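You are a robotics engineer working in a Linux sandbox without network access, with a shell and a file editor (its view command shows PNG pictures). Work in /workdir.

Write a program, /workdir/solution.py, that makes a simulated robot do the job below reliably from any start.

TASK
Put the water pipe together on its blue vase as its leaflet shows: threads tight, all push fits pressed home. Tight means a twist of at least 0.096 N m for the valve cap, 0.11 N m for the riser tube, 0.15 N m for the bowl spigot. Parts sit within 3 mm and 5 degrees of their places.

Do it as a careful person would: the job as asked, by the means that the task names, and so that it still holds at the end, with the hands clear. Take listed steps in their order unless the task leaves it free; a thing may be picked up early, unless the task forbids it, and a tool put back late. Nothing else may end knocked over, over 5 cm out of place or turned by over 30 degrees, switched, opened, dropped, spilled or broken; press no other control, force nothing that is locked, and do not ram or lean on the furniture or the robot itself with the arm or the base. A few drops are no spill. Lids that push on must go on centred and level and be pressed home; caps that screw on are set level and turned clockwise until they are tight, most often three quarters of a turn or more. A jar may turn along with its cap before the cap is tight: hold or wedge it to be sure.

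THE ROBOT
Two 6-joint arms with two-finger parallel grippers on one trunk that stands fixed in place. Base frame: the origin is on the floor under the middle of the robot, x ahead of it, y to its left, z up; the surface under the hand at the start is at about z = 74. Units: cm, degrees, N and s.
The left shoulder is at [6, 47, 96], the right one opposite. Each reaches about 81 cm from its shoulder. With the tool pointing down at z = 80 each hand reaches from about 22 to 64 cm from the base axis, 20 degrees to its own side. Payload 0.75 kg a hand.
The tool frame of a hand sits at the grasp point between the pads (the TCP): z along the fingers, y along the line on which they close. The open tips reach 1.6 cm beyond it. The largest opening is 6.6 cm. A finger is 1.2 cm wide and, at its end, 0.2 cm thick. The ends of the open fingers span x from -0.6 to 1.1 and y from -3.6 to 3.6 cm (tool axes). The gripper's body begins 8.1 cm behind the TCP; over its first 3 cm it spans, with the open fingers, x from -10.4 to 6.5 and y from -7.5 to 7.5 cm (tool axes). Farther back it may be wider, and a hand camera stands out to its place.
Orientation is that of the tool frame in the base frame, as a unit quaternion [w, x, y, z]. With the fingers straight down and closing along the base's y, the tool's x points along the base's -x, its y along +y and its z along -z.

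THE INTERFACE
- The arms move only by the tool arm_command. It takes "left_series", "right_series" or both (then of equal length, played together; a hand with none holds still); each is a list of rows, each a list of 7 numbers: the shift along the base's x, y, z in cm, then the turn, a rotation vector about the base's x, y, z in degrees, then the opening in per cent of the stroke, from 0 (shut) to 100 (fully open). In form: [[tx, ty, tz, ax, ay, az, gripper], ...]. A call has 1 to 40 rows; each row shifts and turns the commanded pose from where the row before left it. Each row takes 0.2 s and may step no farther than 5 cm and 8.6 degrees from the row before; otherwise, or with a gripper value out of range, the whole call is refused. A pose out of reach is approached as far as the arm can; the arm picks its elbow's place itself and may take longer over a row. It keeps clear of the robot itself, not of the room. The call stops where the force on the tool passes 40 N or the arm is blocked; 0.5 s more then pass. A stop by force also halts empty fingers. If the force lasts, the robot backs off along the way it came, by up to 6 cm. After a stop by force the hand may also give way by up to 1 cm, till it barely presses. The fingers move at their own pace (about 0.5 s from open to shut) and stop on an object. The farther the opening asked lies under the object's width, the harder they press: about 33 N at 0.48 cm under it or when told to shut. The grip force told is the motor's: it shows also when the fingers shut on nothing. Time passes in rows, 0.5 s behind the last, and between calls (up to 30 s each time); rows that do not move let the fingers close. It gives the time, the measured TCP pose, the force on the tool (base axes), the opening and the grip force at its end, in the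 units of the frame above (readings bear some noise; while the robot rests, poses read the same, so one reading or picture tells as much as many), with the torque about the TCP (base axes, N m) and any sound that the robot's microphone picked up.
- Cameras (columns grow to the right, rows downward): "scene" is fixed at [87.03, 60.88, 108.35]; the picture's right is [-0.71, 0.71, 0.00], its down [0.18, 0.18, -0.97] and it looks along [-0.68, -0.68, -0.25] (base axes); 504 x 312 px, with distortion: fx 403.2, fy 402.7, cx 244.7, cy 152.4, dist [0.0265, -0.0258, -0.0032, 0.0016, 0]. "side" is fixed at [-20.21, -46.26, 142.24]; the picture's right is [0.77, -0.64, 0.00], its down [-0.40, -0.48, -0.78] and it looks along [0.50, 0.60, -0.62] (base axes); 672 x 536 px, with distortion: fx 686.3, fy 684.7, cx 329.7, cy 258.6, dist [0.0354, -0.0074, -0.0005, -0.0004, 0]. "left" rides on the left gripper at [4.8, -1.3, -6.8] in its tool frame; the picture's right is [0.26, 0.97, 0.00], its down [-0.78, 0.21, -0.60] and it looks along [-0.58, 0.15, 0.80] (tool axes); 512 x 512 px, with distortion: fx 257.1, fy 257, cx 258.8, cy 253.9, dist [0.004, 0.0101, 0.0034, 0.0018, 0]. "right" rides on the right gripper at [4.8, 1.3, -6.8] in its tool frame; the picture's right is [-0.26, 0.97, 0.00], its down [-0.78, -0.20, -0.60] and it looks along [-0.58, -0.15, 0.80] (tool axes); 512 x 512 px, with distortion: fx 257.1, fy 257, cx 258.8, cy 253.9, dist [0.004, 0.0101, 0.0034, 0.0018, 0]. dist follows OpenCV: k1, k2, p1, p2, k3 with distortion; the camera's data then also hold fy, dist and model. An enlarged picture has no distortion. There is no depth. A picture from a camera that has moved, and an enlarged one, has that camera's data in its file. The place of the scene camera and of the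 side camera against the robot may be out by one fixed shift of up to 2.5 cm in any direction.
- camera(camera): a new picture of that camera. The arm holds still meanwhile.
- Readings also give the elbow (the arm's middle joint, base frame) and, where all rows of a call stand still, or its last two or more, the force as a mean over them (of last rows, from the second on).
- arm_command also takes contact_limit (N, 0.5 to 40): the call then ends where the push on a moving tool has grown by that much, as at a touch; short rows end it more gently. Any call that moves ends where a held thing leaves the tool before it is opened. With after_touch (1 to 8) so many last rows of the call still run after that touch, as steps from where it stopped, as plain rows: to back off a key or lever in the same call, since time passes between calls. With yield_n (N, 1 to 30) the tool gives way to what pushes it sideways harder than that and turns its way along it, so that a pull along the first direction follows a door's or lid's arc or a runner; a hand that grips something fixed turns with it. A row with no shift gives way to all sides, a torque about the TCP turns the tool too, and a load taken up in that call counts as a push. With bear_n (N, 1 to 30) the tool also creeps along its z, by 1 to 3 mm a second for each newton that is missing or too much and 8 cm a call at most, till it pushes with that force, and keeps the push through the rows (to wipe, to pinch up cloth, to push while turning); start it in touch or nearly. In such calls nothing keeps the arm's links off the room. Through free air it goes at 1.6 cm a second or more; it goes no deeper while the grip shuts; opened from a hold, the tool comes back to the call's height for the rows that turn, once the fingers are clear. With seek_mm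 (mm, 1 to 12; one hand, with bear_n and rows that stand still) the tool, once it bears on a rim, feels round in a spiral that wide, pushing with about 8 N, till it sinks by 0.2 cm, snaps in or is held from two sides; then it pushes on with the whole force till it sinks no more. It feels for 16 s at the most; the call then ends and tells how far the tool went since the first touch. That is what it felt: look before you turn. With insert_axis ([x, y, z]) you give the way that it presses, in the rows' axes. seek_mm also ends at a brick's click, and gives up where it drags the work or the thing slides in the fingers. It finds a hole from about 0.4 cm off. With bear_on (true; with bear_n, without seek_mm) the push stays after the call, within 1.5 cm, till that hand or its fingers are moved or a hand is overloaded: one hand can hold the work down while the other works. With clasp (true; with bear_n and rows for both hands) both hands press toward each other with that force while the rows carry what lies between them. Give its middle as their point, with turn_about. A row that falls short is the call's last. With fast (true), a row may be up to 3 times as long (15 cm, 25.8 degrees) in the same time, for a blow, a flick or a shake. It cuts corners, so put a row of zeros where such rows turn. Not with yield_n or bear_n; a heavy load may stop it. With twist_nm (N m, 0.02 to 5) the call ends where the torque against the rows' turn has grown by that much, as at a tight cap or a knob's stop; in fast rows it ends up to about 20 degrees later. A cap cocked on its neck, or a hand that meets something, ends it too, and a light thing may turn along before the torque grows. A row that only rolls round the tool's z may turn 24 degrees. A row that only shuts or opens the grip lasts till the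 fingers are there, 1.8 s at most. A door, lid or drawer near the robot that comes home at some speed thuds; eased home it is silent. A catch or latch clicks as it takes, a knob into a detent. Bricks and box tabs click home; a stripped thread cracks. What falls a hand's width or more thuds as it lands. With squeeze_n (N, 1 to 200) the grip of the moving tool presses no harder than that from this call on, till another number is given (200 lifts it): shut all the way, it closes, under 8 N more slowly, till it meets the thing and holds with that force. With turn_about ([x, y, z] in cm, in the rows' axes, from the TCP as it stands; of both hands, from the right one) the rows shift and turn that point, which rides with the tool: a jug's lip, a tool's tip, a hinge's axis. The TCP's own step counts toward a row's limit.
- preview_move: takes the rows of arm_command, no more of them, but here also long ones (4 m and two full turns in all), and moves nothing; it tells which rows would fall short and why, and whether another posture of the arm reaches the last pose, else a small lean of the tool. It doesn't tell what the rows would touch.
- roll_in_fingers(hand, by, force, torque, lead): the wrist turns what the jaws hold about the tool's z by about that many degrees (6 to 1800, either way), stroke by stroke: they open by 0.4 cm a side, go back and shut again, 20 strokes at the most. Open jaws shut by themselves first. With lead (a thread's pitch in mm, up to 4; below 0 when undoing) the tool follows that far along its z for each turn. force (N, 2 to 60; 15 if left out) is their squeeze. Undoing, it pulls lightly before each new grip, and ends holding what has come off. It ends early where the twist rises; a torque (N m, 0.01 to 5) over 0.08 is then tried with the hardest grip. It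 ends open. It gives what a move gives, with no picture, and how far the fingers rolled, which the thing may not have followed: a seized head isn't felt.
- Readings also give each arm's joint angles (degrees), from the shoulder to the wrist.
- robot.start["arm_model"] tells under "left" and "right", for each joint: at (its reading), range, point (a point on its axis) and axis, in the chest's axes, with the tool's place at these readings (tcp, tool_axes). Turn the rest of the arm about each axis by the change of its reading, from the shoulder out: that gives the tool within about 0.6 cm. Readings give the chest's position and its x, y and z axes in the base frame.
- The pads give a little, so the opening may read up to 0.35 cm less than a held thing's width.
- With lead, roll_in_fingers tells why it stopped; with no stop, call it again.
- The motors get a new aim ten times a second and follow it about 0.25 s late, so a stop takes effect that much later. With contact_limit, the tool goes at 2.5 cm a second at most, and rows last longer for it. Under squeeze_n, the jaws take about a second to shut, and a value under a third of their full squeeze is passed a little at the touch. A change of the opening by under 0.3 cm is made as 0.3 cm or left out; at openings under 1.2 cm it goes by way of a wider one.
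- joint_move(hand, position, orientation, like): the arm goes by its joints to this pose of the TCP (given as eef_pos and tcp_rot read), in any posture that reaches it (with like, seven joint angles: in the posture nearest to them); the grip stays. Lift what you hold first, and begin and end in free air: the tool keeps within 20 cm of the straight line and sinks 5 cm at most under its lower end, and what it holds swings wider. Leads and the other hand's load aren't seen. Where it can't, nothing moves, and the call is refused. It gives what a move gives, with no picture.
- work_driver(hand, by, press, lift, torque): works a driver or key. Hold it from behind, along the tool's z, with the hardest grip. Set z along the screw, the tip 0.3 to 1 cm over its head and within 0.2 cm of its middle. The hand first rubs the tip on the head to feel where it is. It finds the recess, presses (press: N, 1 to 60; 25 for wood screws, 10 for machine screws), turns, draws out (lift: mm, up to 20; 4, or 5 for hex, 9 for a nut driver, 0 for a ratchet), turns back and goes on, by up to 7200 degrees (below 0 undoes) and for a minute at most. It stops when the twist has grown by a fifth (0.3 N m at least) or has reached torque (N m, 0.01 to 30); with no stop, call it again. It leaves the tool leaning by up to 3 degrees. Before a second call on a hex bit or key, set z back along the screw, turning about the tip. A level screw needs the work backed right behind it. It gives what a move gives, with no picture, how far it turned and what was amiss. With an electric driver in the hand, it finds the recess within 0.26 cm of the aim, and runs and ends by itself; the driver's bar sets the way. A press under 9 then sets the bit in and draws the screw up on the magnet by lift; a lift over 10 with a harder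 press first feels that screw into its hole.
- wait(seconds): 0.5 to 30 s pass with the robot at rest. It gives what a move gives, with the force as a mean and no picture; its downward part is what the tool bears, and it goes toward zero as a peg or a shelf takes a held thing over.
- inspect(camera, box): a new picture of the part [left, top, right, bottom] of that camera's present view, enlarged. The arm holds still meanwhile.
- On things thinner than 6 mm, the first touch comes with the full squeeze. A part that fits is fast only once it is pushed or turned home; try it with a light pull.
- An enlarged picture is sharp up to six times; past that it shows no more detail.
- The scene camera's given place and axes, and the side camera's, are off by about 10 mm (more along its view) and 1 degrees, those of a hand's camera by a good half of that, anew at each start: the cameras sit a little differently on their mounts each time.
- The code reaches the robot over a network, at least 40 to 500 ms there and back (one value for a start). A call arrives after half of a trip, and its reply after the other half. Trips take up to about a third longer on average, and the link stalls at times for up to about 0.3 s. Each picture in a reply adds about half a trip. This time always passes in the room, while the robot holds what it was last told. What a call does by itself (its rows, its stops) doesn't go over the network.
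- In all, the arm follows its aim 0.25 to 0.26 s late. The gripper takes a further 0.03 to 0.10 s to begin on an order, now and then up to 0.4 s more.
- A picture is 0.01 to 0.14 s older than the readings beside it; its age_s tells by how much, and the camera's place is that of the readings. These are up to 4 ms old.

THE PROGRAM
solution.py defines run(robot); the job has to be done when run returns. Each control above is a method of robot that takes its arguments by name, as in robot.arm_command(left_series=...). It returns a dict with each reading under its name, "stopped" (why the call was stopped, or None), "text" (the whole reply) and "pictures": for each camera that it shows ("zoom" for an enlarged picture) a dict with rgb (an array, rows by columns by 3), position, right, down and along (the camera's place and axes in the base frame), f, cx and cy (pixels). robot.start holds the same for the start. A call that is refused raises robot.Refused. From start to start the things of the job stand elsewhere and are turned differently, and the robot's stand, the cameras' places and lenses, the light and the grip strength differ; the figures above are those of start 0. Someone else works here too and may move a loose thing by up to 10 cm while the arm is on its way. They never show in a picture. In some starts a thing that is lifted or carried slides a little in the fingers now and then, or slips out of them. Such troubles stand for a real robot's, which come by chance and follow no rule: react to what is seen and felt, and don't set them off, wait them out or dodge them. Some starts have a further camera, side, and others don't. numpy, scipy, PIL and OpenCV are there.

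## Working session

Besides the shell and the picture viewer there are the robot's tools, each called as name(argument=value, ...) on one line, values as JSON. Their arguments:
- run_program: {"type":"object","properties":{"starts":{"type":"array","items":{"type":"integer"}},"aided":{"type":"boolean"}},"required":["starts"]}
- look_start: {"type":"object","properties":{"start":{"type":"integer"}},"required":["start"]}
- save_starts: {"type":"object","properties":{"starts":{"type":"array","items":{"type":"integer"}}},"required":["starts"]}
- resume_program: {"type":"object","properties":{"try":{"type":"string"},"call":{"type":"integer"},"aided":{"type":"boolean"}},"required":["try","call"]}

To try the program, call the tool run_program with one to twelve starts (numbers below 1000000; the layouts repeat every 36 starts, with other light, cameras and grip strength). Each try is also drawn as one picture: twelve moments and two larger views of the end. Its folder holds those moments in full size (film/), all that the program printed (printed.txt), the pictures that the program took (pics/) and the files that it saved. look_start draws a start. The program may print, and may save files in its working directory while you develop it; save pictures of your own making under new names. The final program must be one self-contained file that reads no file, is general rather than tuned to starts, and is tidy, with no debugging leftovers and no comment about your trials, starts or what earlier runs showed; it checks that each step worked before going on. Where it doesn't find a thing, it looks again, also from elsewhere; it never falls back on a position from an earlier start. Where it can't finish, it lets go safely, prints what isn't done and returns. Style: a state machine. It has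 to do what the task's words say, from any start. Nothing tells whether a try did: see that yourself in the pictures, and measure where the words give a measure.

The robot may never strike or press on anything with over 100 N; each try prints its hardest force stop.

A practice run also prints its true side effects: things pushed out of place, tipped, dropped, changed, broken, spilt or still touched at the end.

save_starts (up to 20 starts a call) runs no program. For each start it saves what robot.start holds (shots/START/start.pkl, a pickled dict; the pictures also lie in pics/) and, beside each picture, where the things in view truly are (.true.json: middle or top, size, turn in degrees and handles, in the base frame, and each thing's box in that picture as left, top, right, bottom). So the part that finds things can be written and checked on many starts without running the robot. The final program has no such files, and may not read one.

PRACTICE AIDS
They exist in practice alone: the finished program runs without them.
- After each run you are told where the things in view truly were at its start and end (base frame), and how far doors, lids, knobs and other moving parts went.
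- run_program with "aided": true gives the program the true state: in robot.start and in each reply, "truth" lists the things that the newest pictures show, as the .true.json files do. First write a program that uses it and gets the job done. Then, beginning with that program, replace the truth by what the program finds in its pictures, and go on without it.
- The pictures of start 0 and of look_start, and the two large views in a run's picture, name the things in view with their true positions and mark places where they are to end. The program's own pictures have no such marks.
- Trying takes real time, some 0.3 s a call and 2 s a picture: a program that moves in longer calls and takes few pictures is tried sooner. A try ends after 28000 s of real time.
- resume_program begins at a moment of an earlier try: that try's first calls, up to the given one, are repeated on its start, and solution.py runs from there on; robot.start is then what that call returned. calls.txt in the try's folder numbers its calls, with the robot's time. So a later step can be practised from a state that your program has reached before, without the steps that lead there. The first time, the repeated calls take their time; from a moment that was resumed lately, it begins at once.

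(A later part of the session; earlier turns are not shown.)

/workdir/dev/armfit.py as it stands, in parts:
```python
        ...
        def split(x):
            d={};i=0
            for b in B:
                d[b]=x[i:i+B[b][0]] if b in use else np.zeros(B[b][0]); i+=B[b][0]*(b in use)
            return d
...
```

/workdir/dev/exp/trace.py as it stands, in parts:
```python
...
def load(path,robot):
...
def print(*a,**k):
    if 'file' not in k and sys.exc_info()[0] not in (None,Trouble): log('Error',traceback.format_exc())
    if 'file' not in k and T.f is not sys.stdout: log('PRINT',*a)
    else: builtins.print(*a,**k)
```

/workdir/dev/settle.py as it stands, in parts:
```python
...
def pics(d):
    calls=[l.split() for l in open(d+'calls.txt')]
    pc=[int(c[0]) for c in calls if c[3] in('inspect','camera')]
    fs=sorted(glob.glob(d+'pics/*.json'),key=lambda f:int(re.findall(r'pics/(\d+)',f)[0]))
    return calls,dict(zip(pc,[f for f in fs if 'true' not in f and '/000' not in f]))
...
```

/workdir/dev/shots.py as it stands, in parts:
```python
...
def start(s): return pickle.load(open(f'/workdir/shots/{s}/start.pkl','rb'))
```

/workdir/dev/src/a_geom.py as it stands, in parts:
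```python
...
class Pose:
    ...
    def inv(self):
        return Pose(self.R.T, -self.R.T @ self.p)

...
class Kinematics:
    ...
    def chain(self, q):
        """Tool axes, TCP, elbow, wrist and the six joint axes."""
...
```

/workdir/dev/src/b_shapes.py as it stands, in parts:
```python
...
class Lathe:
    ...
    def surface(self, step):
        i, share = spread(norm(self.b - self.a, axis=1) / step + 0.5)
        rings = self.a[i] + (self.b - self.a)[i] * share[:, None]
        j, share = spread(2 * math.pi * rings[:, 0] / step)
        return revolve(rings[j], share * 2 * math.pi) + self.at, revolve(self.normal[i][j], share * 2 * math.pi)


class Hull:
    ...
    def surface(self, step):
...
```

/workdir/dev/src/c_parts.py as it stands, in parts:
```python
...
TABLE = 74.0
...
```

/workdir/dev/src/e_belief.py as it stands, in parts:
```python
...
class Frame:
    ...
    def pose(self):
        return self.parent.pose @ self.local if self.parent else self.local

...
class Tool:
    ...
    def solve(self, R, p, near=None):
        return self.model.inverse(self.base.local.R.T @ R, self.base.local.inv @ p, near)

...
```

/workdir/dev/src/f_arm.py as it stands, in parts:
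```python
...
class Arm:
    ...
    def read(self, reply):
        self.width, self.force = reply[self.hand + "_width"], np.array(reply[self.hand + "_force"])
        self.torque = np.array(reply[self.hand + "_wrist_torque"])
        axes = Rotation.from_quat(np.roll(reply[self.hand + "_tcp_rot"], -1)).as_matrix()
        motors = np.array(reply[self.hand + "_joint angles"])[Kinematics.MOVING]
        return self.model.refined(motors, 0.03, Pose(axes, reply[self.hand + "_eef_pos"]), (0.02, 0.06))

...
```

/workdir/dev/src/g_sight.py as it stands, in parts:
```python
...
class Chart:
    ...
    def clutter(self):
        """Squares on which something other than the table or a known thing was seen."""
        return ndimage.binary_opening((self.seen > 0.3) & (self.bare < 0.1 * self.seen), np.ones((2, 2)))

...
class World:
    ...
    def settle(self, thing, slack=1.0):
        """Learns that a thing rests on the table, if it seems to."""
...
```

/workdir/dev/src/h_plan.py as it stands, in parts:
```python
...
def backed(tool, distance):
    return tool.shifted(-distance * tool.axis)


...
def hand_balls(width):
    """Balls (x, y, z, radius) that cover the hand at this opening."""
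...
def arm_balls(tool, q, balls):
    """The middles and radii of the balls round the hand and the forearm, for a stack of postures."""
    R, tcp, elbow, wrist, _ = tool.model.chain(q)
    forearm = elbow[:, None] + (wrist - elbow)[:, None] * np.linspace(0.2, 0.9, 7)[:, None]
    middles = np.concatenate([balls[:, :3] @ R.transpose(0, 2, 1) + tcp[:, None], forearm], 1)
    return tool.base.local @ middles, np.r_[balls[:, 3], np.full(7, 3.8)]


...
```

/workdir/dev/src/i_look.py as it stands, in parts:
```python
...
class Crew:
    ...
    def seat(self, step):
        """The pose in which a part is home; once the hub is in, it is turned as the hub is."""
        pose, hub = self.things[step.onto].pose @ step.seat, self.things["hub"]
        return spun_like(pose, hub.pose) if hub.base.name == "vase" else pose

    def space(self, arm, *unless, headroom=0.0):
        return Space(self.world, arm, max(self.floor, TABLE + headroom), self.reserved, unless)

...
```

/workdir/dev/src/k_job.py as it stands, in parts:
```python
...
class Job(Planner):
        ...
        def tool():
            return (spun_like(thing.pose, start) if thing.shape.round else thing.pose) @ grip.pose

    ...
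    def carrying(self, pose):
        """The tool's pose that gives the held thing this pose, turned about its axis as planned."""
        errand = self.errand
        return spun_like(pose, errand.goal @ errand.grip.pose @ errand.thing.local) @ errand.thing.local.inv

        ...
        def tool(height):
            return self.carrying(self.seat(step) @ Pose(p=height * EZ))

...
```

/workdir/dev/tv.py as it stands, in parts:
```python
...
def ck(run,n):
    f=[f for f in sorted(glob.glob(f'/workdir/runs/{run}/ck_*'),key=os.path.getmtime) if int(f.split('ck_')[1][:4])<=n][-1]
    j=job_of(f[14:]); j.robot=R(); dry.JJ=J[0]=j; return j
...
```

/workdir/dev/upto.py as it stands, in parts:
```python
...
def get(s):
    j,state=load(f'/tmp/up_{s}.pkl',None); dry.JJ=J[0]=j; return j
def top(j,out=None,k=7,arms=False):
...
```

```bash
cd /workdir/dev; W=200 ./rg 042_start96 850 875; echo; W=200 ./rg 042_start87 570 670 | grep -v "  pipe\|check" | head -90
```

```text
850 pipe ris?49 [40.61 -15.71] 108 [40.6 -15.2 83.0] 108.0 t0
850 l dish ok 0.75 0.74 0 [40.64 -15.68 95.63] t0.4 loc [0.38 4.09 4.84] TRUE [40.7 -15.2 95.6] t0
851 r 1 [37.03 -20.36 97.03] F [-2.2 -0.2 1.5] w 1.39 0.1 
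852 r 9 [35.63 -21.93 100.23] F [-0.2 1.8 -3.2] w 1.39 0.1 miss [1. -0.3 -1.8]
853 pipe ris?47 [40.66 -15.72] 108 [40.6 -15.2 83.0] 108.0 t0
853 l dish ok 0.74 0.77 0 [40.65 -15.67 95.61] t0.3 loc [-0.01 0.01 7.16] TRUE [40.7 -15.2 95.6] t0
853 STATE choose dish 1708s cpu 291 291M
853 STATE fasten dish 1708s cpu 291 291M
853 STATE confirm dish 1708s cpu 291 291M
854 pipe ris?40 [40.66 -15.73] 108 [40.6 -15.2 83.0] 108.0 t0
854 l dish ok 0.71 0.8 0 [40.65 -15.69 95.61] t0.4 loc [-0.01 0.01 7.15] TRUE [40.7 -15.2 95.6] t0
855 pipe ris?38 [40.66 -15.74] 108 [40.6 -15.2 83.0] 108.0 t0
855 l dish ok 0.7 0.8 0 [40.65 -15.69 95.61] t0.4 loc [-0.01 0.01 7.15] TRUE [40.7 -15.2 95.6] t0
855 CONFIRM dish False 0.05 0.05 0
856 l 16 [38.77 -10.22 101.26] F [0.7 0. 2.] w 6.55 0.1 
857 pipe ris?35 [40.66 -15.73] 108 [40.6 -15.2 83.0] 108.0 t0
857 l dish ok 0.71 0.98 0 [40.65 -15.68 95.66] t0.4 loc [-0.01 0. 7.21] TRUE [40.7 -15.2 95.6] t0
858 pipe ris?33 [40.66 -15.73] 108 [40.6 -15.2 83.0] 108.0 t0
858 l dish ok 0.7 0.98 0 [40.65 -15.67 95.66] t0.4 loc [-0.01 -0. 7.21] TRUE [40.7 -15.2 95.6] t0
858 CONFIRM dish False 0.11 0.15 0
859 l 32 [39.36 -4. 96.2] F [0.3 -1.5 2.7] w 6.55 0.1 
860 pipe vas52!10 whi79 col72 bea71 val57 hub55 ris?46 hos?40 [40.66 -15.63] 108 [40.6 -15.2 83.0] 108.0 t0
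860 l dish ok 0.65 0.95 0 [40.66 -15.64 95.62] t0.3 loc [-0.01 0.06 7.16] TRUE [40.7 -15.2 95.6] t0
861 pipe whi78 col72 bea72 val57 hub57 ris?52 hos?42 [40.65 -15.63] 108 [40.6 -15.2 83.0] 108.0 t0
861 l dish ok 0.68 0.95 0 [40.65 -15.64 95.62] t0.3 loc [-0. 0.05 7.16] TRUE [40.7 -15.2 95.6] t0
861 CONFIRM dish True 0.06 0.16 0
861 STATE choose bowl spigot 1723s cpu 297 291M
861 ERRAND left bowl spigot 9.66 fit [0. 2.2] tilts 60.03 60.27
861 STATE take bowl spigot 1723s cpu 297 291M
862 l 36 [28.65 29.33 79.87] F [10.6 -7.7 15.] w 3.05 0.1 
863 l bowl spigot False 0.12 1.0 -1 [28.21 24.12 75.4] t0.0 TRUE [27.9 24.6 75.4] t0
864 r 32 [27.95 16.89 86.11] F [-3.3 -7.5 1.9] w 6.59 0.1 
865 r bowl spigot ok 0.77 1.0 1 [28.35 24.22 75.37] t0.2 TRUE [27.9 24.6 75.4] t0
866 l 8 [28.92 29.08 79.92] F [1.1 -1.6 1.8] w 3.05 0.1 STOP 4: the force on the tool passed its limit at 61 N (the readings are from after the stop) 
866 PRINT In 'take': the left arm was stopped: STOP 4: the force on the tool passed its limit at 61 N (the readings are from after the stop).
866 STATE recover bowl spigot 1745s cpu 298 291M
867 l 1 [28.91 29.13 79.91] F [1.2 -0.8 -0.8] w 3.85 0.1 
868 l 2 [28.92 29.14 79.91] F [-1.8 0.8 2.9] w 3.85 0.0 miss [0.2 1.5 0.9]
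868 STATE choose bowl spigot 1748s cpu 298 291M
868 ERRAND left bowl spigot 9.76 fit [0. 2.2] tilts 48.0 48.26
868 STATE take bowl spigot 1748s cpu 298 291M
869 r 36 [27.74 -42.37 111.61] F [3.5 1. 1.8] w 6.59 0.0 
870 l 40 [29.05 20.04 80.78] F [-2.9 6. 1.8] w 3.05 0.0 
871 l bowl spigot ok 0.72 0.99 3 [28.33 24.04 75.34] t0.2 TRUE [27.9 24.6 75.4] t0
872 l 8 [28.95 21.51 78.77] F [0.2 -1.7 2.3] w 3.05 0.1 miss [0.9 -1.5 0.1]
873 l bowl spigot ok 0.73 1.0 0 [28.34 24.06 75.34] t0.1 TRUE [27.9 24.6 75.4] t0
874 l 5 [28.93 22.92 77.68] F [0.5 -2.2 0.8] w 3.05 0.2 miss [0.5 0.7 0.1]
875 l 4 [28.94 23.24 77.38] F [0.9 -1.4 2.8] w 3.05 0.1 miss [0.4 -0.8 1.2]

570 Z ball 87.5/88.3/89.2 white 83.0/84.3/85.5 hub 77.0/83.1/89.1 valve 87.7/88.7/89.7 black 88.1/89.0/89.9 hose 88.7/90.7/92.8
570 r hub ok 0.54 0.57 1 [42.42 -15.44 82.98] t0.2 loc [0.02 -0.02 -6.01] TRUE [41.8 -15.8 83.1] t0
571 r 6 [42.03 -16.21 91.26] F [0.9 -0.1 2.] w 3.8 0.0 miss [0.4 -0.3 0.6]
572 r 5 [42.04 -16.17 89.65] F [1. 0.5 2.7] w 3.8 0.2 miss [0.5 0.3 -0.3]
573 r 3 [41.92 -16.24 89.35] F [-0.4 -1.4 3.8] w 3.8 0.0 miss [-0.9 -0.7 1.5]
574 r 3 [41.93 -16.22 89.35] F [-3.3 -3. 6.9] w 3.8 0.1 
575 r 4 [41.94 -16.22 89.34] F [1.8 1.5 12.9] w 3.8 0.1 
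576 r 4 [41.96 -16.31 89.24] F [-2.7 -2.8 17.6] w 3.8 0.0 {'heard': 'snap'}
577 r 4 [41.99 -16.31 89.24] F [0.6 -0.8 28.1] w 3.75 0.1 
578 r 4 [41.98 -16.32 89.25] F [-3.4 -2.5 27.7] w 3.77 0.1 
579 r 4 [41.99 -16.33 89.25] F [-0.5 -2.2 35.6] w 3.77 0.1 
580 r 12 [41.79 -16.36 89.29] F [-4.7 -3.2 -0.8] w 3.8 0.1 
581 r 10 [41.9 -16.28 93.95] F [0.9 1.4 -3.3] w 3.8 0.0 miss [-1.1 -1.3 -0.4]
581 STATE confirm hose spigot 1113s cpu 222 274M
582 Z ball 87.4/88.2/89.1 white 82.9/84.2/85.4 hub 76.9/83.0/89.0 valve 87.6/88.6/89.6 black 88.0/88.9/89.8 hose 88.5/90.6/92.6
583 Z ball 87.4/88.2/89.1 white 82.9/84.2/85.4 hub 76.9/83.0/89.0 valve 87.6/88.6/89.6 black 88.0/88.9/89.8 hose 88.5/90.6/92.6
583 CONFIRM hose spigot False 0.13 0.2 0
584 l 32 [38.28 -3.31 92.53] F [-2.5 5.3 2.5] w 6.6 0.1 
585 pipe vas53 whi76 val63 bla63 hub48 [42.41 -15.56] 117 [41.8 -15.8 83.0] 117.0 t0
585 l hose spigot ok 0.4 0.9 0 [40.58 -11.92 90.62] t0.1 loc [-0.03 -0.02 0.52] TRUE [39.9 -12.1 90.6] t0
586 pipe whi78 val67 bla74 hub46 [42.43 -15.55] 117 [41.8 -15.8 83.0] 117.0 t0
586 l hose spigot ok 0.45 0.9 1 [40.58 -11.89 90.61] t0.2 loc [-0. -0.01 0.51] TRUE [39.9 -12.1 90.6] t0
586 CONFIRM hose spigot True 0.01 0.23 0
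586 STATE choose riser 1121s cpu 225 274M
586 ERRAND left riser 7.84 fit [0. 3.] tilts 13.74 84.07
586 STATE take riser 1121s cpu 226 274M
587 l 28 [32.47 25.14 81.53] F [2.3 -3. -2.8] w 2.53 0.0 
588 l riser ok 0.54 1.0 1 [32.71 25.21 74.92] t98.3 TRUE [32.1 25.0 75.0] t99
589 l 8 [32.14 25.41 78.38] F [-0.1 0.3 1.2] w 2.53 0.1 miss [1.4 -0.4 -1.4]
590 l riser ok 0.6 1.0 0 [32.75 25.21 74.92] t98.2 TRUE [32.1 25.0 75.0] t99
591 l 5 [31.71 25.67 77.06] F [0.6 -0.8 2.1] w 2.53 0.2 miss [0.3 -0.1 0.7]
592 l 4 [31.5 25.71 76.37] F [1.6 0.6 1.9] w 2.53 0.0 miss [-0.8 -0.7 -0.]
593 l 1 [31.47 25.67 76.35] F [2.5 -2.1 6.6] w 0.87 33.0 
594 l 6 [31.39 25.58 80.82] F [1.3 -1.7 -4.1] w 0.87 32.8 miss [-0.7 -0.5 -0.3]
595 l riser ok 0.59 0.54 0 [32.65 25.07 79.37] t99.4 loc [3.23 0.01 1.4] TRUE [32.0 24.8 79.5] t98
595 STATE carry riser 1140s cpu 227 274M
595 ERRAND left riser 8.53 fit [0.03 2.94] tilts 14.01 85.44
595 STATE fit riser 1140s cpu 227 274M
596 r 27 [27.03 -43.28 110.92] F [3.8 0.8 3.5] w 3.8 0.2 
597 l 35 [42.27 -13.87 93.7] F [0.9 -0.1 2.9] w 0.87 33.1 
598 pipe val53 hos55 [42.36 -15.52] 117 [41.8 -15.8 83.0] 117.0 t0
598 l riser None 0.58 0.29 -1 [42.17 -15.39 94.92] t0.6 loc [3.23 0.01 1.4] TRUE [41.5 -15.6 94.9] t0
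599 r 26 [44.14 -23.46 92.24] F [-5.7 -1.4 1.1] w 6.6 0.0 
600 pipe vas60!8 whi84 val67 hub48 hos48 [42.36 -15.58] 117 [41.8 -15.8 83.0] 117.0 t0
600 r riser ok 0.63 0.6 1 [42.06 -15.37 94.7] t1.3 loc [3.23 -0.01 1.2] TRUE [41.5 -15.6 94.7] t0
601 pipe vas55 whi73 val65 hub49 hos?49 [42.35 -15.57] 117 [41.8 -15.8 83.0] 117.0 t0
601 r riser ok 0.55 0.6 2 [42.06 -15.39 94.69] t1.3 loc [3.23 -0.03 1.22] TRUE [41.4 -15.6 94.6] t0
602 l 6 [42.33 -14.15 92.31] F [-3.9 6.1 1.2] w 0.87 33.3 miss [-2. -1.4 -0.6]
603 l 4 [42.81 -13.91 92.37] F [-0.5 -0.6 -2.1] w 0.87 33.0 miss [2.6 1.2 0.1]
604 l 5 [42.69 -13.94 92.32] F [5. -6.8 -4.7] w 0.87 33.0 miss [1.4 0.8 -0.3]
605 r 36 [37.06 -20.28 93.25] F [3.7 3.5 -2.1] w 6.6 0.0 
606 pipe val62 bla66 hub?42 hos?42 [42.38 -15.56] 117 [41.8 -15.8 83.0] 117.0 t0
606 r riser ok 0.51 0.92 2 [42.44 -15.44 93.65] t0.6 loc [3.24 -0.01 1.21] TRUE [41.8 -15.6 93.6] t1
607 pipe val64 bla78 hub?44 hos46 [42.38 -15.56] 117 [41.8 -15.8 83.0] 117.0 t0
607 r riser ok 0.55 0.91 2 [42.43 -15.42 93.66] t0.8 loc [3.24 -0. 1.21] TRUE [41.8 -15.6 93.7] t1
608 l 6 [42.58 -14.07 92.21] F [-3.9 7.4 3.6] w 0.87 32.9 miss [0.7 -0.3 4.]
609 l 4 [42.54 -14.14 92.18] F [-3.2 6.9 4.9] w 0.87 33.1 miss [0.1 -0.7 3.6]
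610 l 5 [42.55 -14.1 92.19] F [1.3 -0.3 5.1] w 0.87 33.1 miss [0.2 -0.7 3.8]
611 l 4 [42.51 -14.12 92.13] F [0.2 -0.2 5.9] w 0.87 32.9 {'heard': 'pop'} miss [-0.3 -0.5 3.]
612 Z ball 87.4/88.2/89.1 white 82.9/84.2/85.4 hub 76.9/83.0/89.1 valve 87.6/88.7/89.7 black 88.0/88.9/89.8 hose 88.5/90.6/92.6 riser 89.1/93.3/97.6
612 pipe val?49 bla68 hos49 [42.37 -15.54] 117 [41.8 -15.8 83.0] 117.0 t0
612 l riser None 0.5 0.2 -1 [42.28 -15.51 93.42] t0.5 loc [3.25 -0. 1.19] TRUE [41.8 -15.8 93.3] t1
613 Z ball 87.4/88.2/89.1 white 82.9/84.2/85.4 hub 76.9/83.0/89.0 valve 87.6/88.6/89.6 black 88.0/88.9/89.8 hose 88.5/90.6/92.6 riser 89.1/93.4/97.6
613 pipe val64 bla76 hub?43 hos?56 [42.37 -15.54] 117 [41.8 -15.8 83.0] 117.0 t0
613 r riser ok 0.55 0.93 5 [42.31 -15.58 93.4] t0.8 loc [3.26 0.02 1.27] TRUE [41.8 -15.8 93.4] t1
614 l 4 [42.58 -14.09 92.15] F [-0.1 1. 8.1] w 0.87 33.5 miss [0.7 -1.2 5.4]
615 l 5 [42.52 -13.93 92.17] F [0.2 -0.6 10.4] w 0.87 33.4 {'heard': 'pop'} miss [-0.1 -0.1 5.5]
616 l 5 [42.57 -14.05 92.15] F [-4.1 6.9 11.7] w 0.87 32.9 miss [0.7 -0.9 5.2]
617 l 5 [42.59 -14.04 92.17] F [-1.1 2.5 13.8] w 0.87 32.9 miss [0.8 -1. 5.4]
617 PRINT In 'fit': the left hand met something on its way.
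617 STATE recover riser 1198s cpu 237 274M
618 l 6 [42.31 -13.66 91.95] F [4.1 -7.1 0.6] w 0.87 33.4 miss [-2.6 3.8 -19.1]
618 STATE choose riser 1200s cpu 237 274M
618 STATE carry riser 1200s cpu 237 274M
618 ERRAND left riser 5.09 [37.82 2.51 84.16] [0.16 2.96] tilts 84.45 68.87
618 STATE offer riser 1200s cpu 238 274M
619 l 28 [35.09 2.41 83.45] F [1.4 -1.5 2.1] w 0.87 32.7 
620 l 14 [35.14 2.48 84.39] F [1.4 -4.4 -5.7] w 0.87 33.3 
621 Z ball 87.5/88.3/89.2 white 83.0/84.3/85.5 hub 77.0/83.1/89.1 valve 87.7/88.7/89.7 black 88.1/89.0/89.9 hose 88.7/90.7/92.8 riser 81.4/84.7/88.1
621 l riser ok 0.57 0.54 0 [34.79 0.26 84.69] t63.5 loc [3.24 0.01 1.39] TRUE [34.1 0.1 84.7] t63
621 ERRAND right riser 2.6 fit [0. 6.6] tilts 68.87 11.86
621 STATE take riser 1210s cpu 238 274M
622 r 25 [29.97 -6.53 86.91] F [-2.3 -4.2 2.4] w 2.53 0.1 
623 Z ball 87.5/88.3/89.2 white 83.0/84.3/85.5 hub 77.0/83.1/89.1 valve 87.7/88.7/89.7 black 88.1/89.0/89.9 hose 88.7/90.7/92.8 riser 81.4/84.8/88.1
623 r riser ok 0.62 0.89 9 [34.73 0.17 84.82] t63.8 loc [3.08 -0.01 1.35] TRUE [34.1 0.2 84.8] t63
624 r 7 [31.13 -4.38 86.31] F [-1.3 -5.4 2.] w 2.53 0.0 miss [-0.7 -0.1 0.3]
625 r riser ok 0.61 0.9 0 [34.71 0.2 84.82] t63.8 loc [3.09 -0.04 1.34] TRUE [34.1 0.2 84.8] t63
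626 r 6 [32.08 -3.2 85.7] F [-4. -4.7 1.6] w 2.53 0.1 miss [0.1 -0.5 0.3]
627 r 4 [32.33 -2.66 85.48] F [-3.5 -3.8 2.6] w 2.53 0.1 miss [-1. 0.3 0.1]
628 r 1 [32.38 -2.62 85.48] F [-2.9 -3.6 4.] w 0.87 32.7 
```

```bash
cd /workdir/dev; cat ../runs/042_start96/printed.txt | tail -20; grep -n "^ *86[2-6]\b" ../runs/042_start96/calls.txt | cut -c1-600; ls ../runs/042_start96/film; python3 - <<'E'
import settle
p=settle.pics('/workdir/runs/042_start96/')[1]
print({c:f for c,f in p.items() if 860<=c<=872})
E
```

```text
862:862 1735.5 s arm_command
863:863 1735.7 s inspect
864:864 1743.2 s arm_command
865:865 1743.4 s inspect
866:866 1745.2 s arm_command
00_0s.png
01_53s.png
02_118s.png
03_219s.png
04_359s.png
05_563s.png
06_869s.png
07_1073s.png
08_1328s.png
09_1645s.png
10_2026s.png
11_2468s.png
{860: '/workdir/runs/042_start96/pics/920_zoom.json', 861: '/workdir/runs/042_start96/pics/921_zoom.json', 863: '/workdir/runs/042_start96/pics/924_zoom.json', 865: '/workdir/runs/042_start96/pics/926_zoom.json', 871: '/workdir/runs/042_start96/pics/932_zoom.json'}
```

View /workdir/runs/042_start96/film.png

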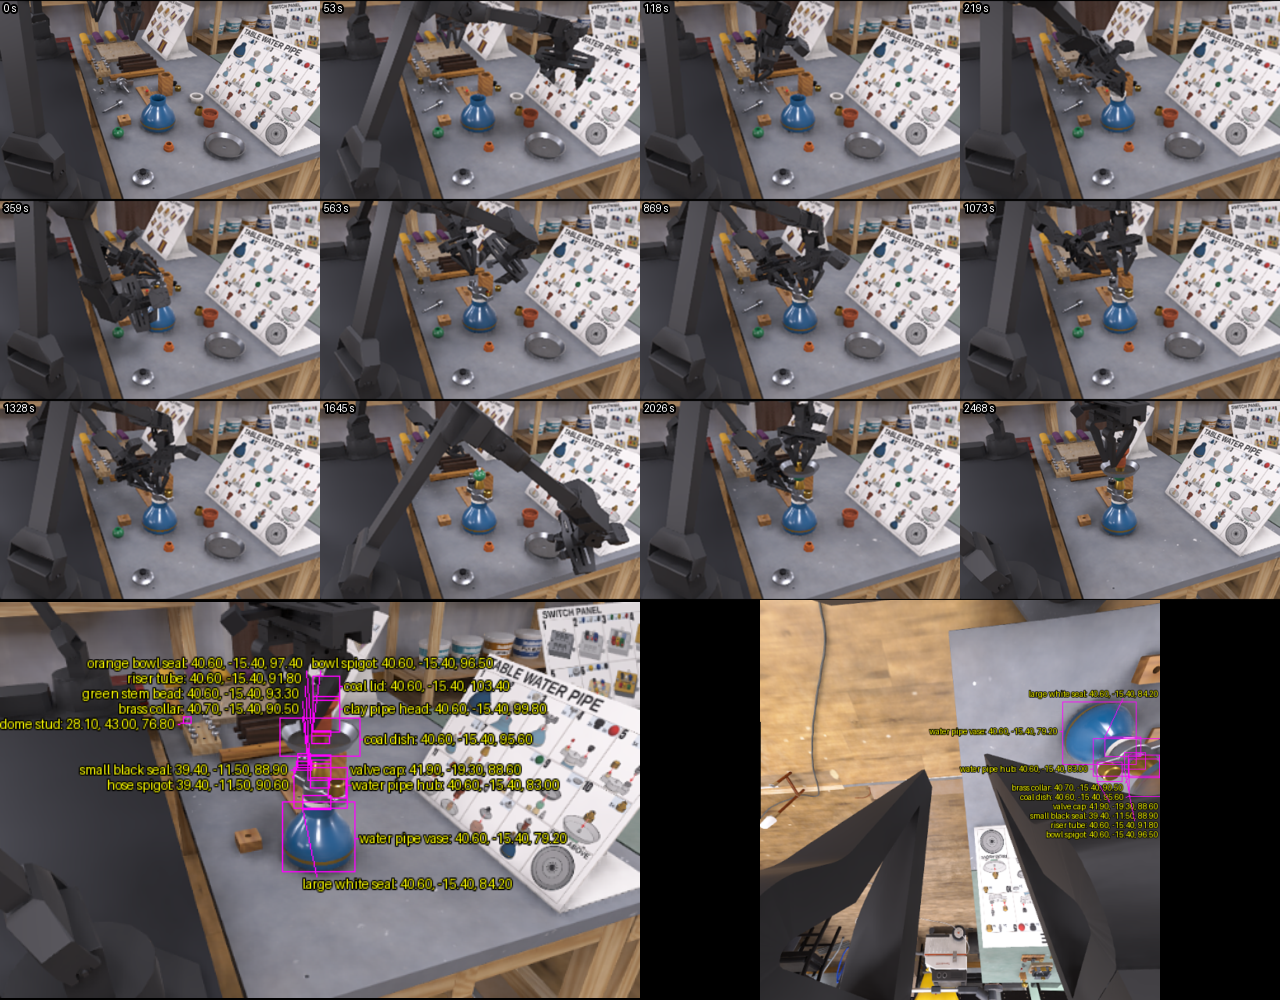

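```bash
cd /workdir/dev; cat > /tmp/q.py <<'E'
from tv import *
j=ck('042_start96',861)
e=j.errand; tool=e.start@e.grip.pose
print(tool.p,tool.R.round(2))
t5=backed(tool,5)
q=e.arm.tool.solve(t5.R,t5.p)[0]
pts,r=arm_balls(e.arm.tool,q[None],hand_balls(3.1))
sp=j.space(e.arm,e.thing)
cl=j.chart.read(sp.clutter,pts[0])
for p,rr,c in sorted(zip(pts[0],r,cl),key=lambda a:a[0][2]-a[1])[:40]:
    if rr>1: print(p.round(1),rr,'low',round(p[2]-rr-TABLE,1),'clutter dist',round(c,1))
print(e.arm.tool.model.chain(q[None])[2:4])
E
python3 /tmp/q.py 2>&1 | tail -30 || true; cp /tmp/q.py q_tmp.py; python3 q_tmp.py | tail -30; rm q_tmp.py; python3 tv.py 042_start96:861; cat > /tmp/m.py <<'E'
import cv2,numpy as np
a=cv2.imread('/tmp/t.png'); a=a[:,:a.shape[1]//2]
b=cv2.imread('/workdir/runs/042_start96/pics/922_left.png'); 
import glob; print(glob.glob('/workdir/runs/042_start96/pics/92[2-6]*.png'))
E
python3 /tmp/m.py
```

```text
Traceback (most recent call last):
  File "/tmp/q.py", line 1, in <module>
    from tv import *
ModuleNotFoundError: No module named 'tv'
[28.28 25.01 77.06] [[ 0.04  1.   -0.06]
 [ 0.5  -0.07 -0.86]
 [-0.87  0.   -0.5 ]]
[30.3 38.2 79.1] 2.3 low 2.8 clutter dist 11.1
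[28.1 38.3 79.1] 2.3 low 2.8 clutter dist 9.5
[25.9 34.2 80.3] 1.15 low 5.1 clutter dist 5.4
[32.  33.8 80.3] 1.15 low 5.1 clutter dist 6.8
[32.1 35.3 81.2] 1.15 low 6.0 clutter dist 8.4
[26.  35.8 81.2] 1.15 low 6.0 clutter dist 6.2
(array([[ 25.57,  46.68, 119.52]]), array([[29.77, 46.62, 89.82]]))
['/workdir/runs/042_start96/pics/926_zoom.png', '/workdir/runs/042_start96/pics/924_zoom.png'][ WARN:0@0.019] global loadsave.cpp:275 findDecoder imread_('/workdir/runs/042_start96/pics/922_left.png'): can't open/read file: check file path/integrity
```

```bash
cd /workdir/dev; cat > q_tmp.py <<'E'
from tv import *
ims=[]
for s in (96,99,87,90):
    j=ck(f'042_start{s}',200); im=top(j,k=5)
    for p in j.chart.spots[j.chart.seen<0.3]: cv2.circle(im,(int((55-p[1])*5),int((85-p[0])*5)),1,(90,90,90),-1)
    for p in j.chart.spots[j.chart.clutter()]: cv2.circle(im,(int((55-p[1])*5),int((85-p[0])*5)),2,(200,0,200),-1)
    ims.append(im)
cv2.imwrite('/tmp/t.png',np.vstack([np.hstack(ims[:2]),np.hstack(ims[2:])]))
E
python3 q_tmp.py; ls ../shots/0/pics ../shots/36/pics; python3 - <<'E'
import json,glob,collections
c=collections.defaultdict(list)
for f in sorted(glob.glob('/workdir/shots/*/pics/*.true.json')):
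    d=json.load(open(f)); d=d if isinstance(d,list) else d.get('things',d)
    for t in d:
        if not any(k in t['name'] for k in ('seal','pipe','valve','spigot','riser','collar','bead','coal')):
            c[t['name']].append((f.split('/')[3],t.get('centre') or t.get('top'),t.get('size')))
for k,v in c.items(): print(k,len(v),v[:12])
E
```

```text
../shots/0/pics:
000_left.json
000_left.png
000_left.true.json
000_right.json
000_right.png
000_right.true.json
000_scene.json
000_scene.png
000_scene.true.json
000_side.json
000_side.png
000_side.true.json

../shots/36/pics:
000_left.json
000_left.png
000_left.true.json
000_right.json
000_right.png
000_right.true.json
000_scene.json
000_scene.png
000_scene.true.json
000_side.json
000_side.png
000_side.true.json
dome stud 136 [('1', [33.1, 41.6, 76.8], [1.8, 1.8, 4.8]), ('1', [33.1, 41.6, 76.8], [1.8, 1.8, 4.8]), ('1', [33.1, 41.6, 76.8], [1.8, 1.8, 4.8]), ('1', [33.1, 41.6, 76.8], [1.8, 1.8, 4.8]), ('10', [38.1, 46.6, 76.8], [1.8, 1.8, 4.8]), ('10', [38.1, 46.6, 76.8], [1.8, 1.8, 4.8]), ('10', [38.1, 46.6, 76.8], [1.8, 1.8, 4.8]), ('10', [38.1, 46.6, 76.8], [1.8, 1.8, 4.8]), ('1001', [38.1, 46.6, 76.8], [1.8, 1.8, 4.8]), ('1001', [38.1, 46.6, 76.8], [1.8, 1.8, 4.8]), ('1001', [38.1, 46.6, 76.8], [1.8, 1.8, 4.8]), ('1001', [38.1, 46.6, 76.8], [1.8, 1.8, 4.8])]
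oak cap rail 76 [('1000', [40.5, 44.9, 75.3], [26.0, 3.2, 2.6]), ('1000', [40.5, 44.9, 75.3], [26.0, 3.2, 2.6]), ('1000', [40.5, 44.9, 75.3], [26.0, 3.2, 2.6]), ('1000', [40.5, 44.9, 75.3], [26.0, 3.2, 2.6]), ('106', [45.5, 24.9, 75.3], [26.0, 3.2, 2.6]), ('106', [45.5, 24.9, 75.3], [26.0, 3.2, 2.6]), ('106', [45.5, 24.9, 75.3], [26.0, 3.2, 2.6]), ('106', [45.5, 24.9, 75.3], [26.0, 3.2, 2.6]), ('12', [45.5, 34.9, 75.3], [26.0, 3.2, 2.6]), ('12', [45.5, 34.9, 75.3], [26.0, 3.2, 2.6]), ('12', [45.5, 34.9, 75.3], [26.0, 3.2, 2.6]), ('12', [45.5, 34.9, 75.3], [26.0, 3.2, 2.6])]
```

View /tmp/t.png

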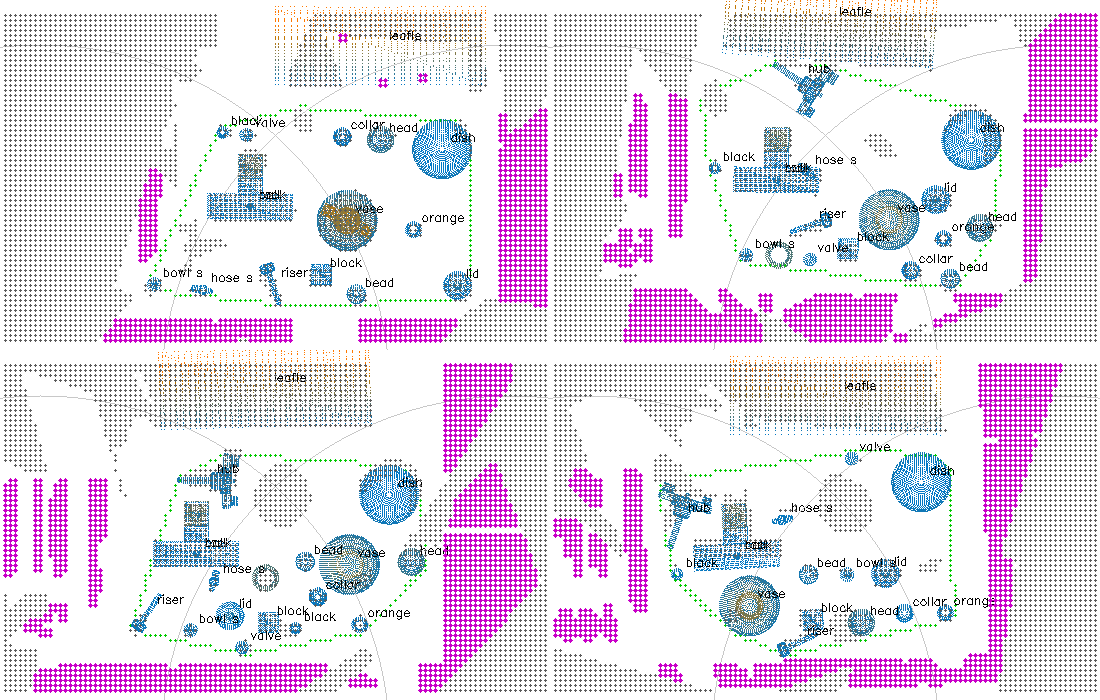

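```bash
cd /workdir/dev; for s in 91 102 90; do echo == $s; W=200 ./sm 042_start$s | grep -i "riser\|pop" | head -14; done; cat > q_tmp.py <<'E'
from tv import *
for run,n in (('042_start87',595),('042_start87',617),('042_start91',728),('042_start102',676)):
    j=ck(run,n); e=j.errand; step=j.todo[0]
    tool=j.carrying(j.seat(step)) if n==595 else e.arm.tool.pose
    print(run,n,'tool',tool.p,'axis',tool.axis,'x',tool.R[:,0],'w',e.arm.width)
    for name in ('hose spigot','valve cap','hub','black seal'):
        th=j.things[name]; pts=tool.inv@(th.pose@th.shape.surface(0.1)[0])
        b=hand_balls(round(e.arm.width,1)); d=cdist(pts,b[:,:3])-b[:,3]
        i,k=np.unravel_index(d.argmin(),d.shape)
        print('  ',name,'gap',d.min().round(2),'pt',pts[i],'ball',b[k])
E
python3 q_tmp.py
```

```text
== 91
671 r 4 F[-2.5 -2.7 9.4] {'heard': 'pop'}
697 ERRAND left riser 7.83 fit [0. 3.] tilts 13.51 84.07
706 ERRAND left riser 8.03 fit [0.05 3.1] tilts 14.29 84.6
729 ERRAND left riser 5.22 [37.79 2.51 84.12] [0.05 3.12] tilts 83.77 68.12
729 STATE offer riser 1499s cpu 325 285M
731 ERRAND right riser 2.74 fit [0. 6.6] tilts 68.12 12.1
742 ERRAND right riser 1.5 fit [-0.12 6.65] tilts 69.17 11.52
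950 PRINT The riser took a twist of 0.30 N m.
955 CONFIRM riser False 0.03 0.55 0
958 CONFIRM riser True -0.02 1.92 0
1013 l 5 F[0.1 -3.7 4.5] {'heard': 'pop'} miss [4.1 6. -16.2]
== 102
395 r 5 F[1.3 4.7 18.] {'heard': 'snap pop'}
619 r 4 F[-0.6 1.4 10.1] {'heard': 'pop'}
649 ERRAND left riser 8.42 fit [0. 3.] tilts 14.29 83.81
658 ERRAND left riser 7.95 fit [-0.02 3.03] tilts 14.12 84.07
677 ERRAND left riser 5.33 [43.11 1.49 82.07] [-0.01 3.05] tilts 83.55 69.14
677 STATE offer riser 1437s cpu 295 279M
679 ERRAND right riser 2.82 fit [0. 6.6] tilts 31.32 12.29
689 ERRAND right riser 1.36 fit [-0.12 6.73] tilts 32.74 12.31
919 PRINT The riser took a twist of 0.19 N m.
924 CONFIRM riser False -0.08 0.62 0
927 CONFIRM riser True -0.06 2.08 0
1132 r 3 F[3.4 4.9 0.] {'heard': 'pop'}
1273 r 4 F[1.8 2.2 25.8] {'heard': 'pop'}
== 90
338 l 4 F[1.3 -3.1 21.8] {'heard': 'snap pop'}
531 l 4 F[0.6 -1.3 11.3] {'heard': 'pop'}
555 ERRAND right riser 9.39 fit [0. 3.] tilts 26.89 72.28
564 ERRAND right riser 6.54 fit [0.04 2.9] tilts 27.2 71.49
595 PRINT In 'fit': the riser did not go in.
596 ERRAND right riser 5.46 [37.04 -1.12 82.5] [-0.07 2.96] tilts 74.73 65.33
596 STATE offer riser 1307s cpu 296 308M
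598 ERRAND left riser 2.96 fit [0. 6.6] tilts 29.85 11.75
608 ERRAND left riser 1.54 fit [0.03 6.67] tilts 29.91 11.61
824 PRINT The riser took a twist of 0.21 N m.
829 CONFIRM riser False -0.03 0.13 0
832 CONFIRM riser True -0.03 1.22 0
1064 l 3 F[3.1 -2.3 3.6] {'heard': 'pop'}
1220 l 4 F[3.8 -6. 27.5] {'heard': 'pop'}
042_start87 595 tool [ 41.89 -14.53  91.04] axis [ 0.46 -0.89 -0.08] x [-0.03  0.07 -1.  ] w 0.87
   hose spigot gap -0.08 pt [ 1.14  0.96 -2.75] ball [ 1.1   1.66 -2.6   0.79]
   valve cap gap 2.56 pt [ 1.28 -0.23  4.09] ball [ 0.77 -0.56  1.5   0.1 ]
   hub gap 0.35 pt [ 2.35  0.95 -3.49] ball [ 1.7   1.95 -4.4   1.15]
   black seal gap -0.17 pt [ 1.46  1.17 -2.69] ball [ 1.1   1.66 -2.6   0.79]
042_start87 617 tool [ 42.02 -14.69  92.54] axis [ 0.46 -0.89 -0.06] x [-0.04  0.05 -1.  ] w 0.87
   hose spigot gap 0.26 pt [ 1.77 -0.88 -2.81] ball [ 1.1  -1.66 -2.6   0.79]
   valve cap gap 3.13 pt [ 2.81 -0.22  3.97] ball [ 0.77 -0.56  1.5   0.1 ]
   hub gap 1.1 pt [ 5.43 -1.02 -4.14] ball [ 4.9 -1.1 -7.5  2.3]
   black seal gap 0.61 pt [ 2.9   0.9  -3.66] ball [ 1.7   1.95 -4.4   1.15]
042_start91 728 tool [ 43.25 -13.08  92.51] axis [ 0.49 -0.87 -0.07] x [-0.04  0.06 -1.  ] w 0.86
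   hose spigot gap 0.09 pt [ 1.1  -0.8  -2.76] ball [ 1.1  -1.66 -2.6   0.79]
   valve cap gap 3.22 pt [ 2.72 -0.36  4.17] ball [ 0.77 -0.56  1.5   0.1 ]
   hub gap 1.3 pt [ 3.75 -0.96 -3.49] ball [ 1.7  -1.95 -4.4   1.15]
   black seal gap 0.65 pt [ 2.93 -1.01 -3.49] ball [ 1.7  -1.95 -4.4   1.15]
042_start102 676 tool [30.77 -4.25 92.44] axis [ 0.35 -0.94 -0.07] x [-0.02  0.07 -1.  ] w 0.88
   hose spigot gap 0.22 pt [ 1.73  0.89 -2.76] ball [ 1.1   1.66 -2.6   0.79]
   valve cap gap 3.17 pt [ 2.69 -0.23  4.12] ball [ 0.77 -0.56  1.5   0.1 ]
   hub gap 1.28 pt [ 3.67  0.89 -3.45] ball [ 1.7   1.95 -4.4   1.15]
   black seal gap 0.67 pt [ 2.88  0.87 -3.54] ball [ 1.7   1.95 -4.4   1.15]
```

```bash
cd /workdir/dev; W=170 ./rg 042_start90 574 596 | grep -v "  pipe"; grep -h "STOP" ../runs/042_start*/log.txt | cut -c1-170 | head; W=170 ./rg 042_start81 258 300 | grep -v "  pipe" | head -50
```

```text
574 pipe vas61 whi67 val66 hub60 [33.58 14.88] -101 [33.5 13.3 83.0] -105.0 t0
574 l riser ok 0.57 0.69 1 [33.62 14.92 93.56] t0.4 loc [3.1 0.03 2.05] TRUE [33.5 13.3 93.5] t2
575 pipe vas60 whi?61 val62 hub60 [33.57 14.88] -101 [33.5 13.3 83.0] -105.0 t0
575 l riser ok 0.56 0.72 2 [33.63 14.92 93.54] t0.5 loc [3.1 0.03 2.06] TRUE [33.5 13.3 93.5] t2
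576 r 4 [30.04 13.84 91.69] F [-0.4 1.5 1.2] w 0.88 33.2 miss [1.2 -0.5 0.7]
577 pipe bla60 hub54!9 hos58 [33.59 14.93] -101 [33.5 13.3 83.0] -105.0 t0
577 r riser ok 0.57 0.31 1 [33.7 14.73 93.02] t1.3 loc [3.11 0.02 2.14] TRUE [33.5 13.2 93.1] t2
578 pipe vas62 whi?62 val63 hub60 [33.58 14.94] -101 [33.5 13.3 83.0] -105.0 t0
578 l riser ok 0.56 0.73 2 [33.68 14.74 93.03] t1.3 loc [3.1 0.02 2.13] TRUE [33.5 13.2 93.1] t2
579 r 4 [29.99 13.83 91.36] F [0.6 -2.6 2.2] w 0.88 33.5 miss [0.8 -0.4 -0.5]
580 r 4 [29.95 13.83 91.21] F [-2.1 -3.8 -1.] w 0.88 32.9 miss [0.4 -0.5 -1.9]
581 r 6 [29.86 13.91 91.31] F [0.4 0.1 -4.8] w 0.88 32.9 miss [-0.6 0.1 -1.]
582 r 7 [29.92 13.99 91.13] F [-4.7 -11.5 6.1] w 0.88 33.3 miss [-0.4 0.6 5.4]
583 pipe vas60 whi?63 val63 hub60 [33.6 14.99] -101 [33.5 13.4 83.0] -105.0 t0
583 l riser ok 0.58 0.79 2 [33.56 14.94 92.57] t1.5 loc [3.1 0. 2.18] TRUE [33.4 13.3 92.6] t2
584 r 2 [30. 14.08 91.13] F [-3.9 -8.2 3.4] w 0.88 32.8 miss [0.3 2. 5.1]
585 pipe vas62 val66 hub60 [33.58 14.99] -102 [33.5 13.3 83.0] -105.0 t0
585 l riser ok 0.6 0.75 0 [33.6 15.1 92.59] t0.5 loc [3.08 -0.01 2.14] TRUE [33.5 13.4 92.6] t1
586 r 3 [29.89 13.96 91.12] F [1.1 4.6 1.6] w 0.88 32.9 miss [0.8 2.1 5.4]
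587 pipe vas62 whi?63 val64 hub58 [33.59 14.96] -101 [33.5 13.3 83.0] -105.0 t0
587 l riser ok 0.58 0.77 0 [33.6 14.96 92.62] t0.7 loc [3.06 -0. 2.14] TRUE [33.4 13.3 92.6] t1
588 r 2 [29.83 13.88 91.16] F [2.5 6.8 2.9] w 0.88 32.9 miss [0.9 2.4 6.3]
589 pipe vas60 whi?63 val65 hub59 [33.59 14.94] -101 [33.5 13.4 83.0] -105.0 t0
589 l riser ok 0.61 0.73 1 [33.55 14.87 92.64] t1.0 loc [3.1 -0. 2.12] TRUE [33.4 13.2 92.6] t2
590 r 2 [29.78 13.83 91.17] F [1.4 2.6 3.] w 0.88 32.6 miss [0.5 2.4 6.2]
591 pipe vas60 val66 hub57 [33.6 14.94] -101 [33.5 13.3 83.0] -105.0 t0
591 l riser ok 0.61 0.73 0 [33.52 14.82 92.65] t0.9 loc [3.12 0.01 2.09] TRUE [33.4 13.2 92.6] t2
592 r 2 [29.81 13.81 91.19] F [0.8 1. 3.1] w 0.88 33.4 miss [0.3 1.6 6.3]
593 pipe vas61 whi65 val67 hub56 [33.61 14.93] -101 [33.5 13.3 83.0] -105.0 t0
593 l riser ok 0.59 0.73 0 [33.56 14.79 92.66] t1.1 loc [3.13 0.01 2.09] TRUE [33.4 13.2 92.6] t2
594 r 2 [29.8 13.81 91.18] F [-2. -2.4 4.8] w 0.88 33.4 miss [-0. 1.3 6.]
595 pipe vas59 whi?60 val65 hub59 [33.61 14.94] -101 [33.5 13.3 83.0] -105.0 t0
595 l riser ok 0.6 0.73 0 [33.56 14.78 92.65] t1.1 loc [3.13 0.01 2.08] TRUE [33.4 13.2 92.6] t2
595 PRINT In 'fit': the riser did not go in.
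595 STATE recover riser 1303s cpu 295 308M
596 r 7 [29.92 13.75 93.26] F [1.2 2.8 -3.8] w 0.88 32.9 miss [-0.1 -0.6 -4.]
596 STATE choose riser 1307s cpu 295 308M
596 STATE carry riser 1307s cpu 295 308M
596 ERRAND right riser 5.46 [37.04 -1.12 82.5] [-0.07 2.96] tilts 74.73 65.33
596 STATE offer riser 1307s cpu 296 308M
258 r 1 [45.53 -18.73 88.18] F [0.1 0.2 -0.1] w 6.61 0.1 
259 r 10 [45.41 -18.77 93.08] F [-1.4 -0.4 -3.4] w 6.61 0.0 miss [-1.2 -0.6 -1.2]
260 STATE choose ball 578s cpu 150 250M
260 ERRAND right ball 9.05 fit [0. 0.8] tilts 35.86 36.09
260 STATE take ball 578s cpu 151 250M
261 r 35 [47.21 2.01 81.87] F [0.7 1.1 1.9] w 2.69 0.1 
262 pipe vas69 whi?74 hub56 [45.87 -18.12] 121 [45.2 -17.7 83.0] 121.0 t0
262 r ball ok 0.82 1.0 0 [49.71 5.13 76.84] t0.1 TRUE [48.5 5.5 76.8] t0
263 r 8 [48.03 3.11 79.03] F [-6.6 -7.1 1.9] w 2.69 0.0 miss [-1. -0.9 -2.9]
264 r ball ok 0.77 1.0 0 [49.7 5.14 76.84] t0.1 TRUE [48.5 5.5 76.8] t0
265 r 5 [48.71 3.94 78.01] F [-7.5 -8.6 3.2] w 2.69 0.0 miss [0.5 -0.4 0.2]
266 r 4 [48.92 4.3 77.52] F [-7.3 -8.9 3.4] w 2.69 0.0 miss [0.3 0.4 0.1]
267 r 1 [48.86 4.28 77.55] F [-0.5 1.7 -0.1] w 0.0 25.8 STOP 1: the held thing left the tool 
267 PRINT In 'take': the fingers closed to 0.0 cm at the ball.
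267 STATE recover ball 596s cpu 151 250M
268 r 1 [48.89 4.34 77.61] F [2.6 3.7 0.2] w 0.81 0.1 
269 r 9 [47.47 1.8 82.18] F [7. 9. -2.1] w 0.81 0.0 miss [2.3 -1.7 5.6]
269 STATE choose ball 600s cpu 151 250M
269 ERRAND right ball 9.66 fit [0. 0.8] tilts 36.05 36.09
269 STATE take ball 600s cpu 152 250M
270 r 37 [46.69 1.42 81.3] F [-4.1 -5.6 1.9] w 2.69 0.1 
271 r ball False 0.9 1.0 -1 [49.7 5.14 76.84] t0.1 TRUE [38.8 -1.0 74.6] t74
272 l 31 [42.61 12.61 83.21] F [1. 0.4 2.4] w 6.55 0.0 
273 l ball None 0.45 0.53 -1 [49.7 5.14 76.84] t0.1 TRUE [38.8 -1.0 74.6] t74
273 PRINT In 'take': the ball was not seen where it should be.
273 STATE recover ball 616s cpu 153 250M
274 r 1 [46.67 1.52 81.24] F [0.6 1.6 -0.5] w 3.5 0.1 
275 r 3 [46.75 1.66 81.48] F [-6.2 -6.6 2.3] w 3.5 0.3 miss [0.4 1.1 3.2]
275 STATE choose ball 620s cpu 153 250M
276 r 40 [26.91 -42.59 111.5] F [3.1 1.1 2.4] w 3.5 0.0 
277 r 3 [26.9 -42.6 111.49] F [3.5 0.7 2.1] w 3.5 0.1 
278 l 25 [42.08 8.3 96.12] F [0.5 0.8 -2.4] w 6.55 0.1 
282 FOUND l ball 0.91 weak 0.91 [39.64 -1.64 73.7] t0.0 TRUE [38.8 -1.0 74.6] t74
282 l hose spigot False 0.3 0.79 -1 [52. -26.36 75.] t89.8 TRUE [51.4 -25.9 74.9] t90
283 PRINT In 'choose': no way was found to bring the ball to its place.
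283 STATE recover ball 636s cpu 170 250M
283 STATE choose ball 636s cpu 170 250M
284 l 36 [27.15 43.52 110.64] F [3.3 -1.2 2.5] w 6.55 0.0 
285 r 27 [38.14 -9.17 96.83] F [-3.7 -5.7 -0.9] w 6.61 0.0 
289 ERRAND right ball 6.66 fit [0. 0.8] tilts 0.0 0.12
289 STATE take ball 668s cpu 172 250M
290 r 18 [39.43 -2.23 80.86] F [-5.5 -8.5 0.9] w 2.69 0.0 
291 r ball ok 0.82 1.0 0 [39.78 -1.35 74.48] t0.0 TRUE [38.8 -1.0 74.6] t74
292 r 8 [39.51 -2.21 78.11] F [1.1 2.1 2.1] w 2.69 0.0 miss [-0.2 1.2 0.5]
293 r ball ok 0.8 1.0 0 [39.78 -1.37 74.5] t0.1 TRUE [38.8 -1.0 74.6] t74
294 r 5 [39.6 -2.3 76.5] F [0.5 1.2 1.5] w 2.69 0.1 miss [0.8 0.6 -0.1]
295 r 4 [39.43 -2.53 75.65] F [-3.7 -5. 2.4] w 2.69 0.1 miss [-0.9 -1.6 -2.8]
296 r 5 [39.42 -2.46 75.87] F [-7.4 -8.2 1.8] w 2.69 0.0 miss [-1.1 -1. -0.4]
297 r 1 [39.52 -2.45 76.01] F [-5.1 -7.1 1.2] w 1.01 33.0 
298 r 7 [39.62 -2.33 80.59] F [-0.5 -0.6 -3.4] w 1.01 32.6 miss [0.9 1.1 0.6]
```

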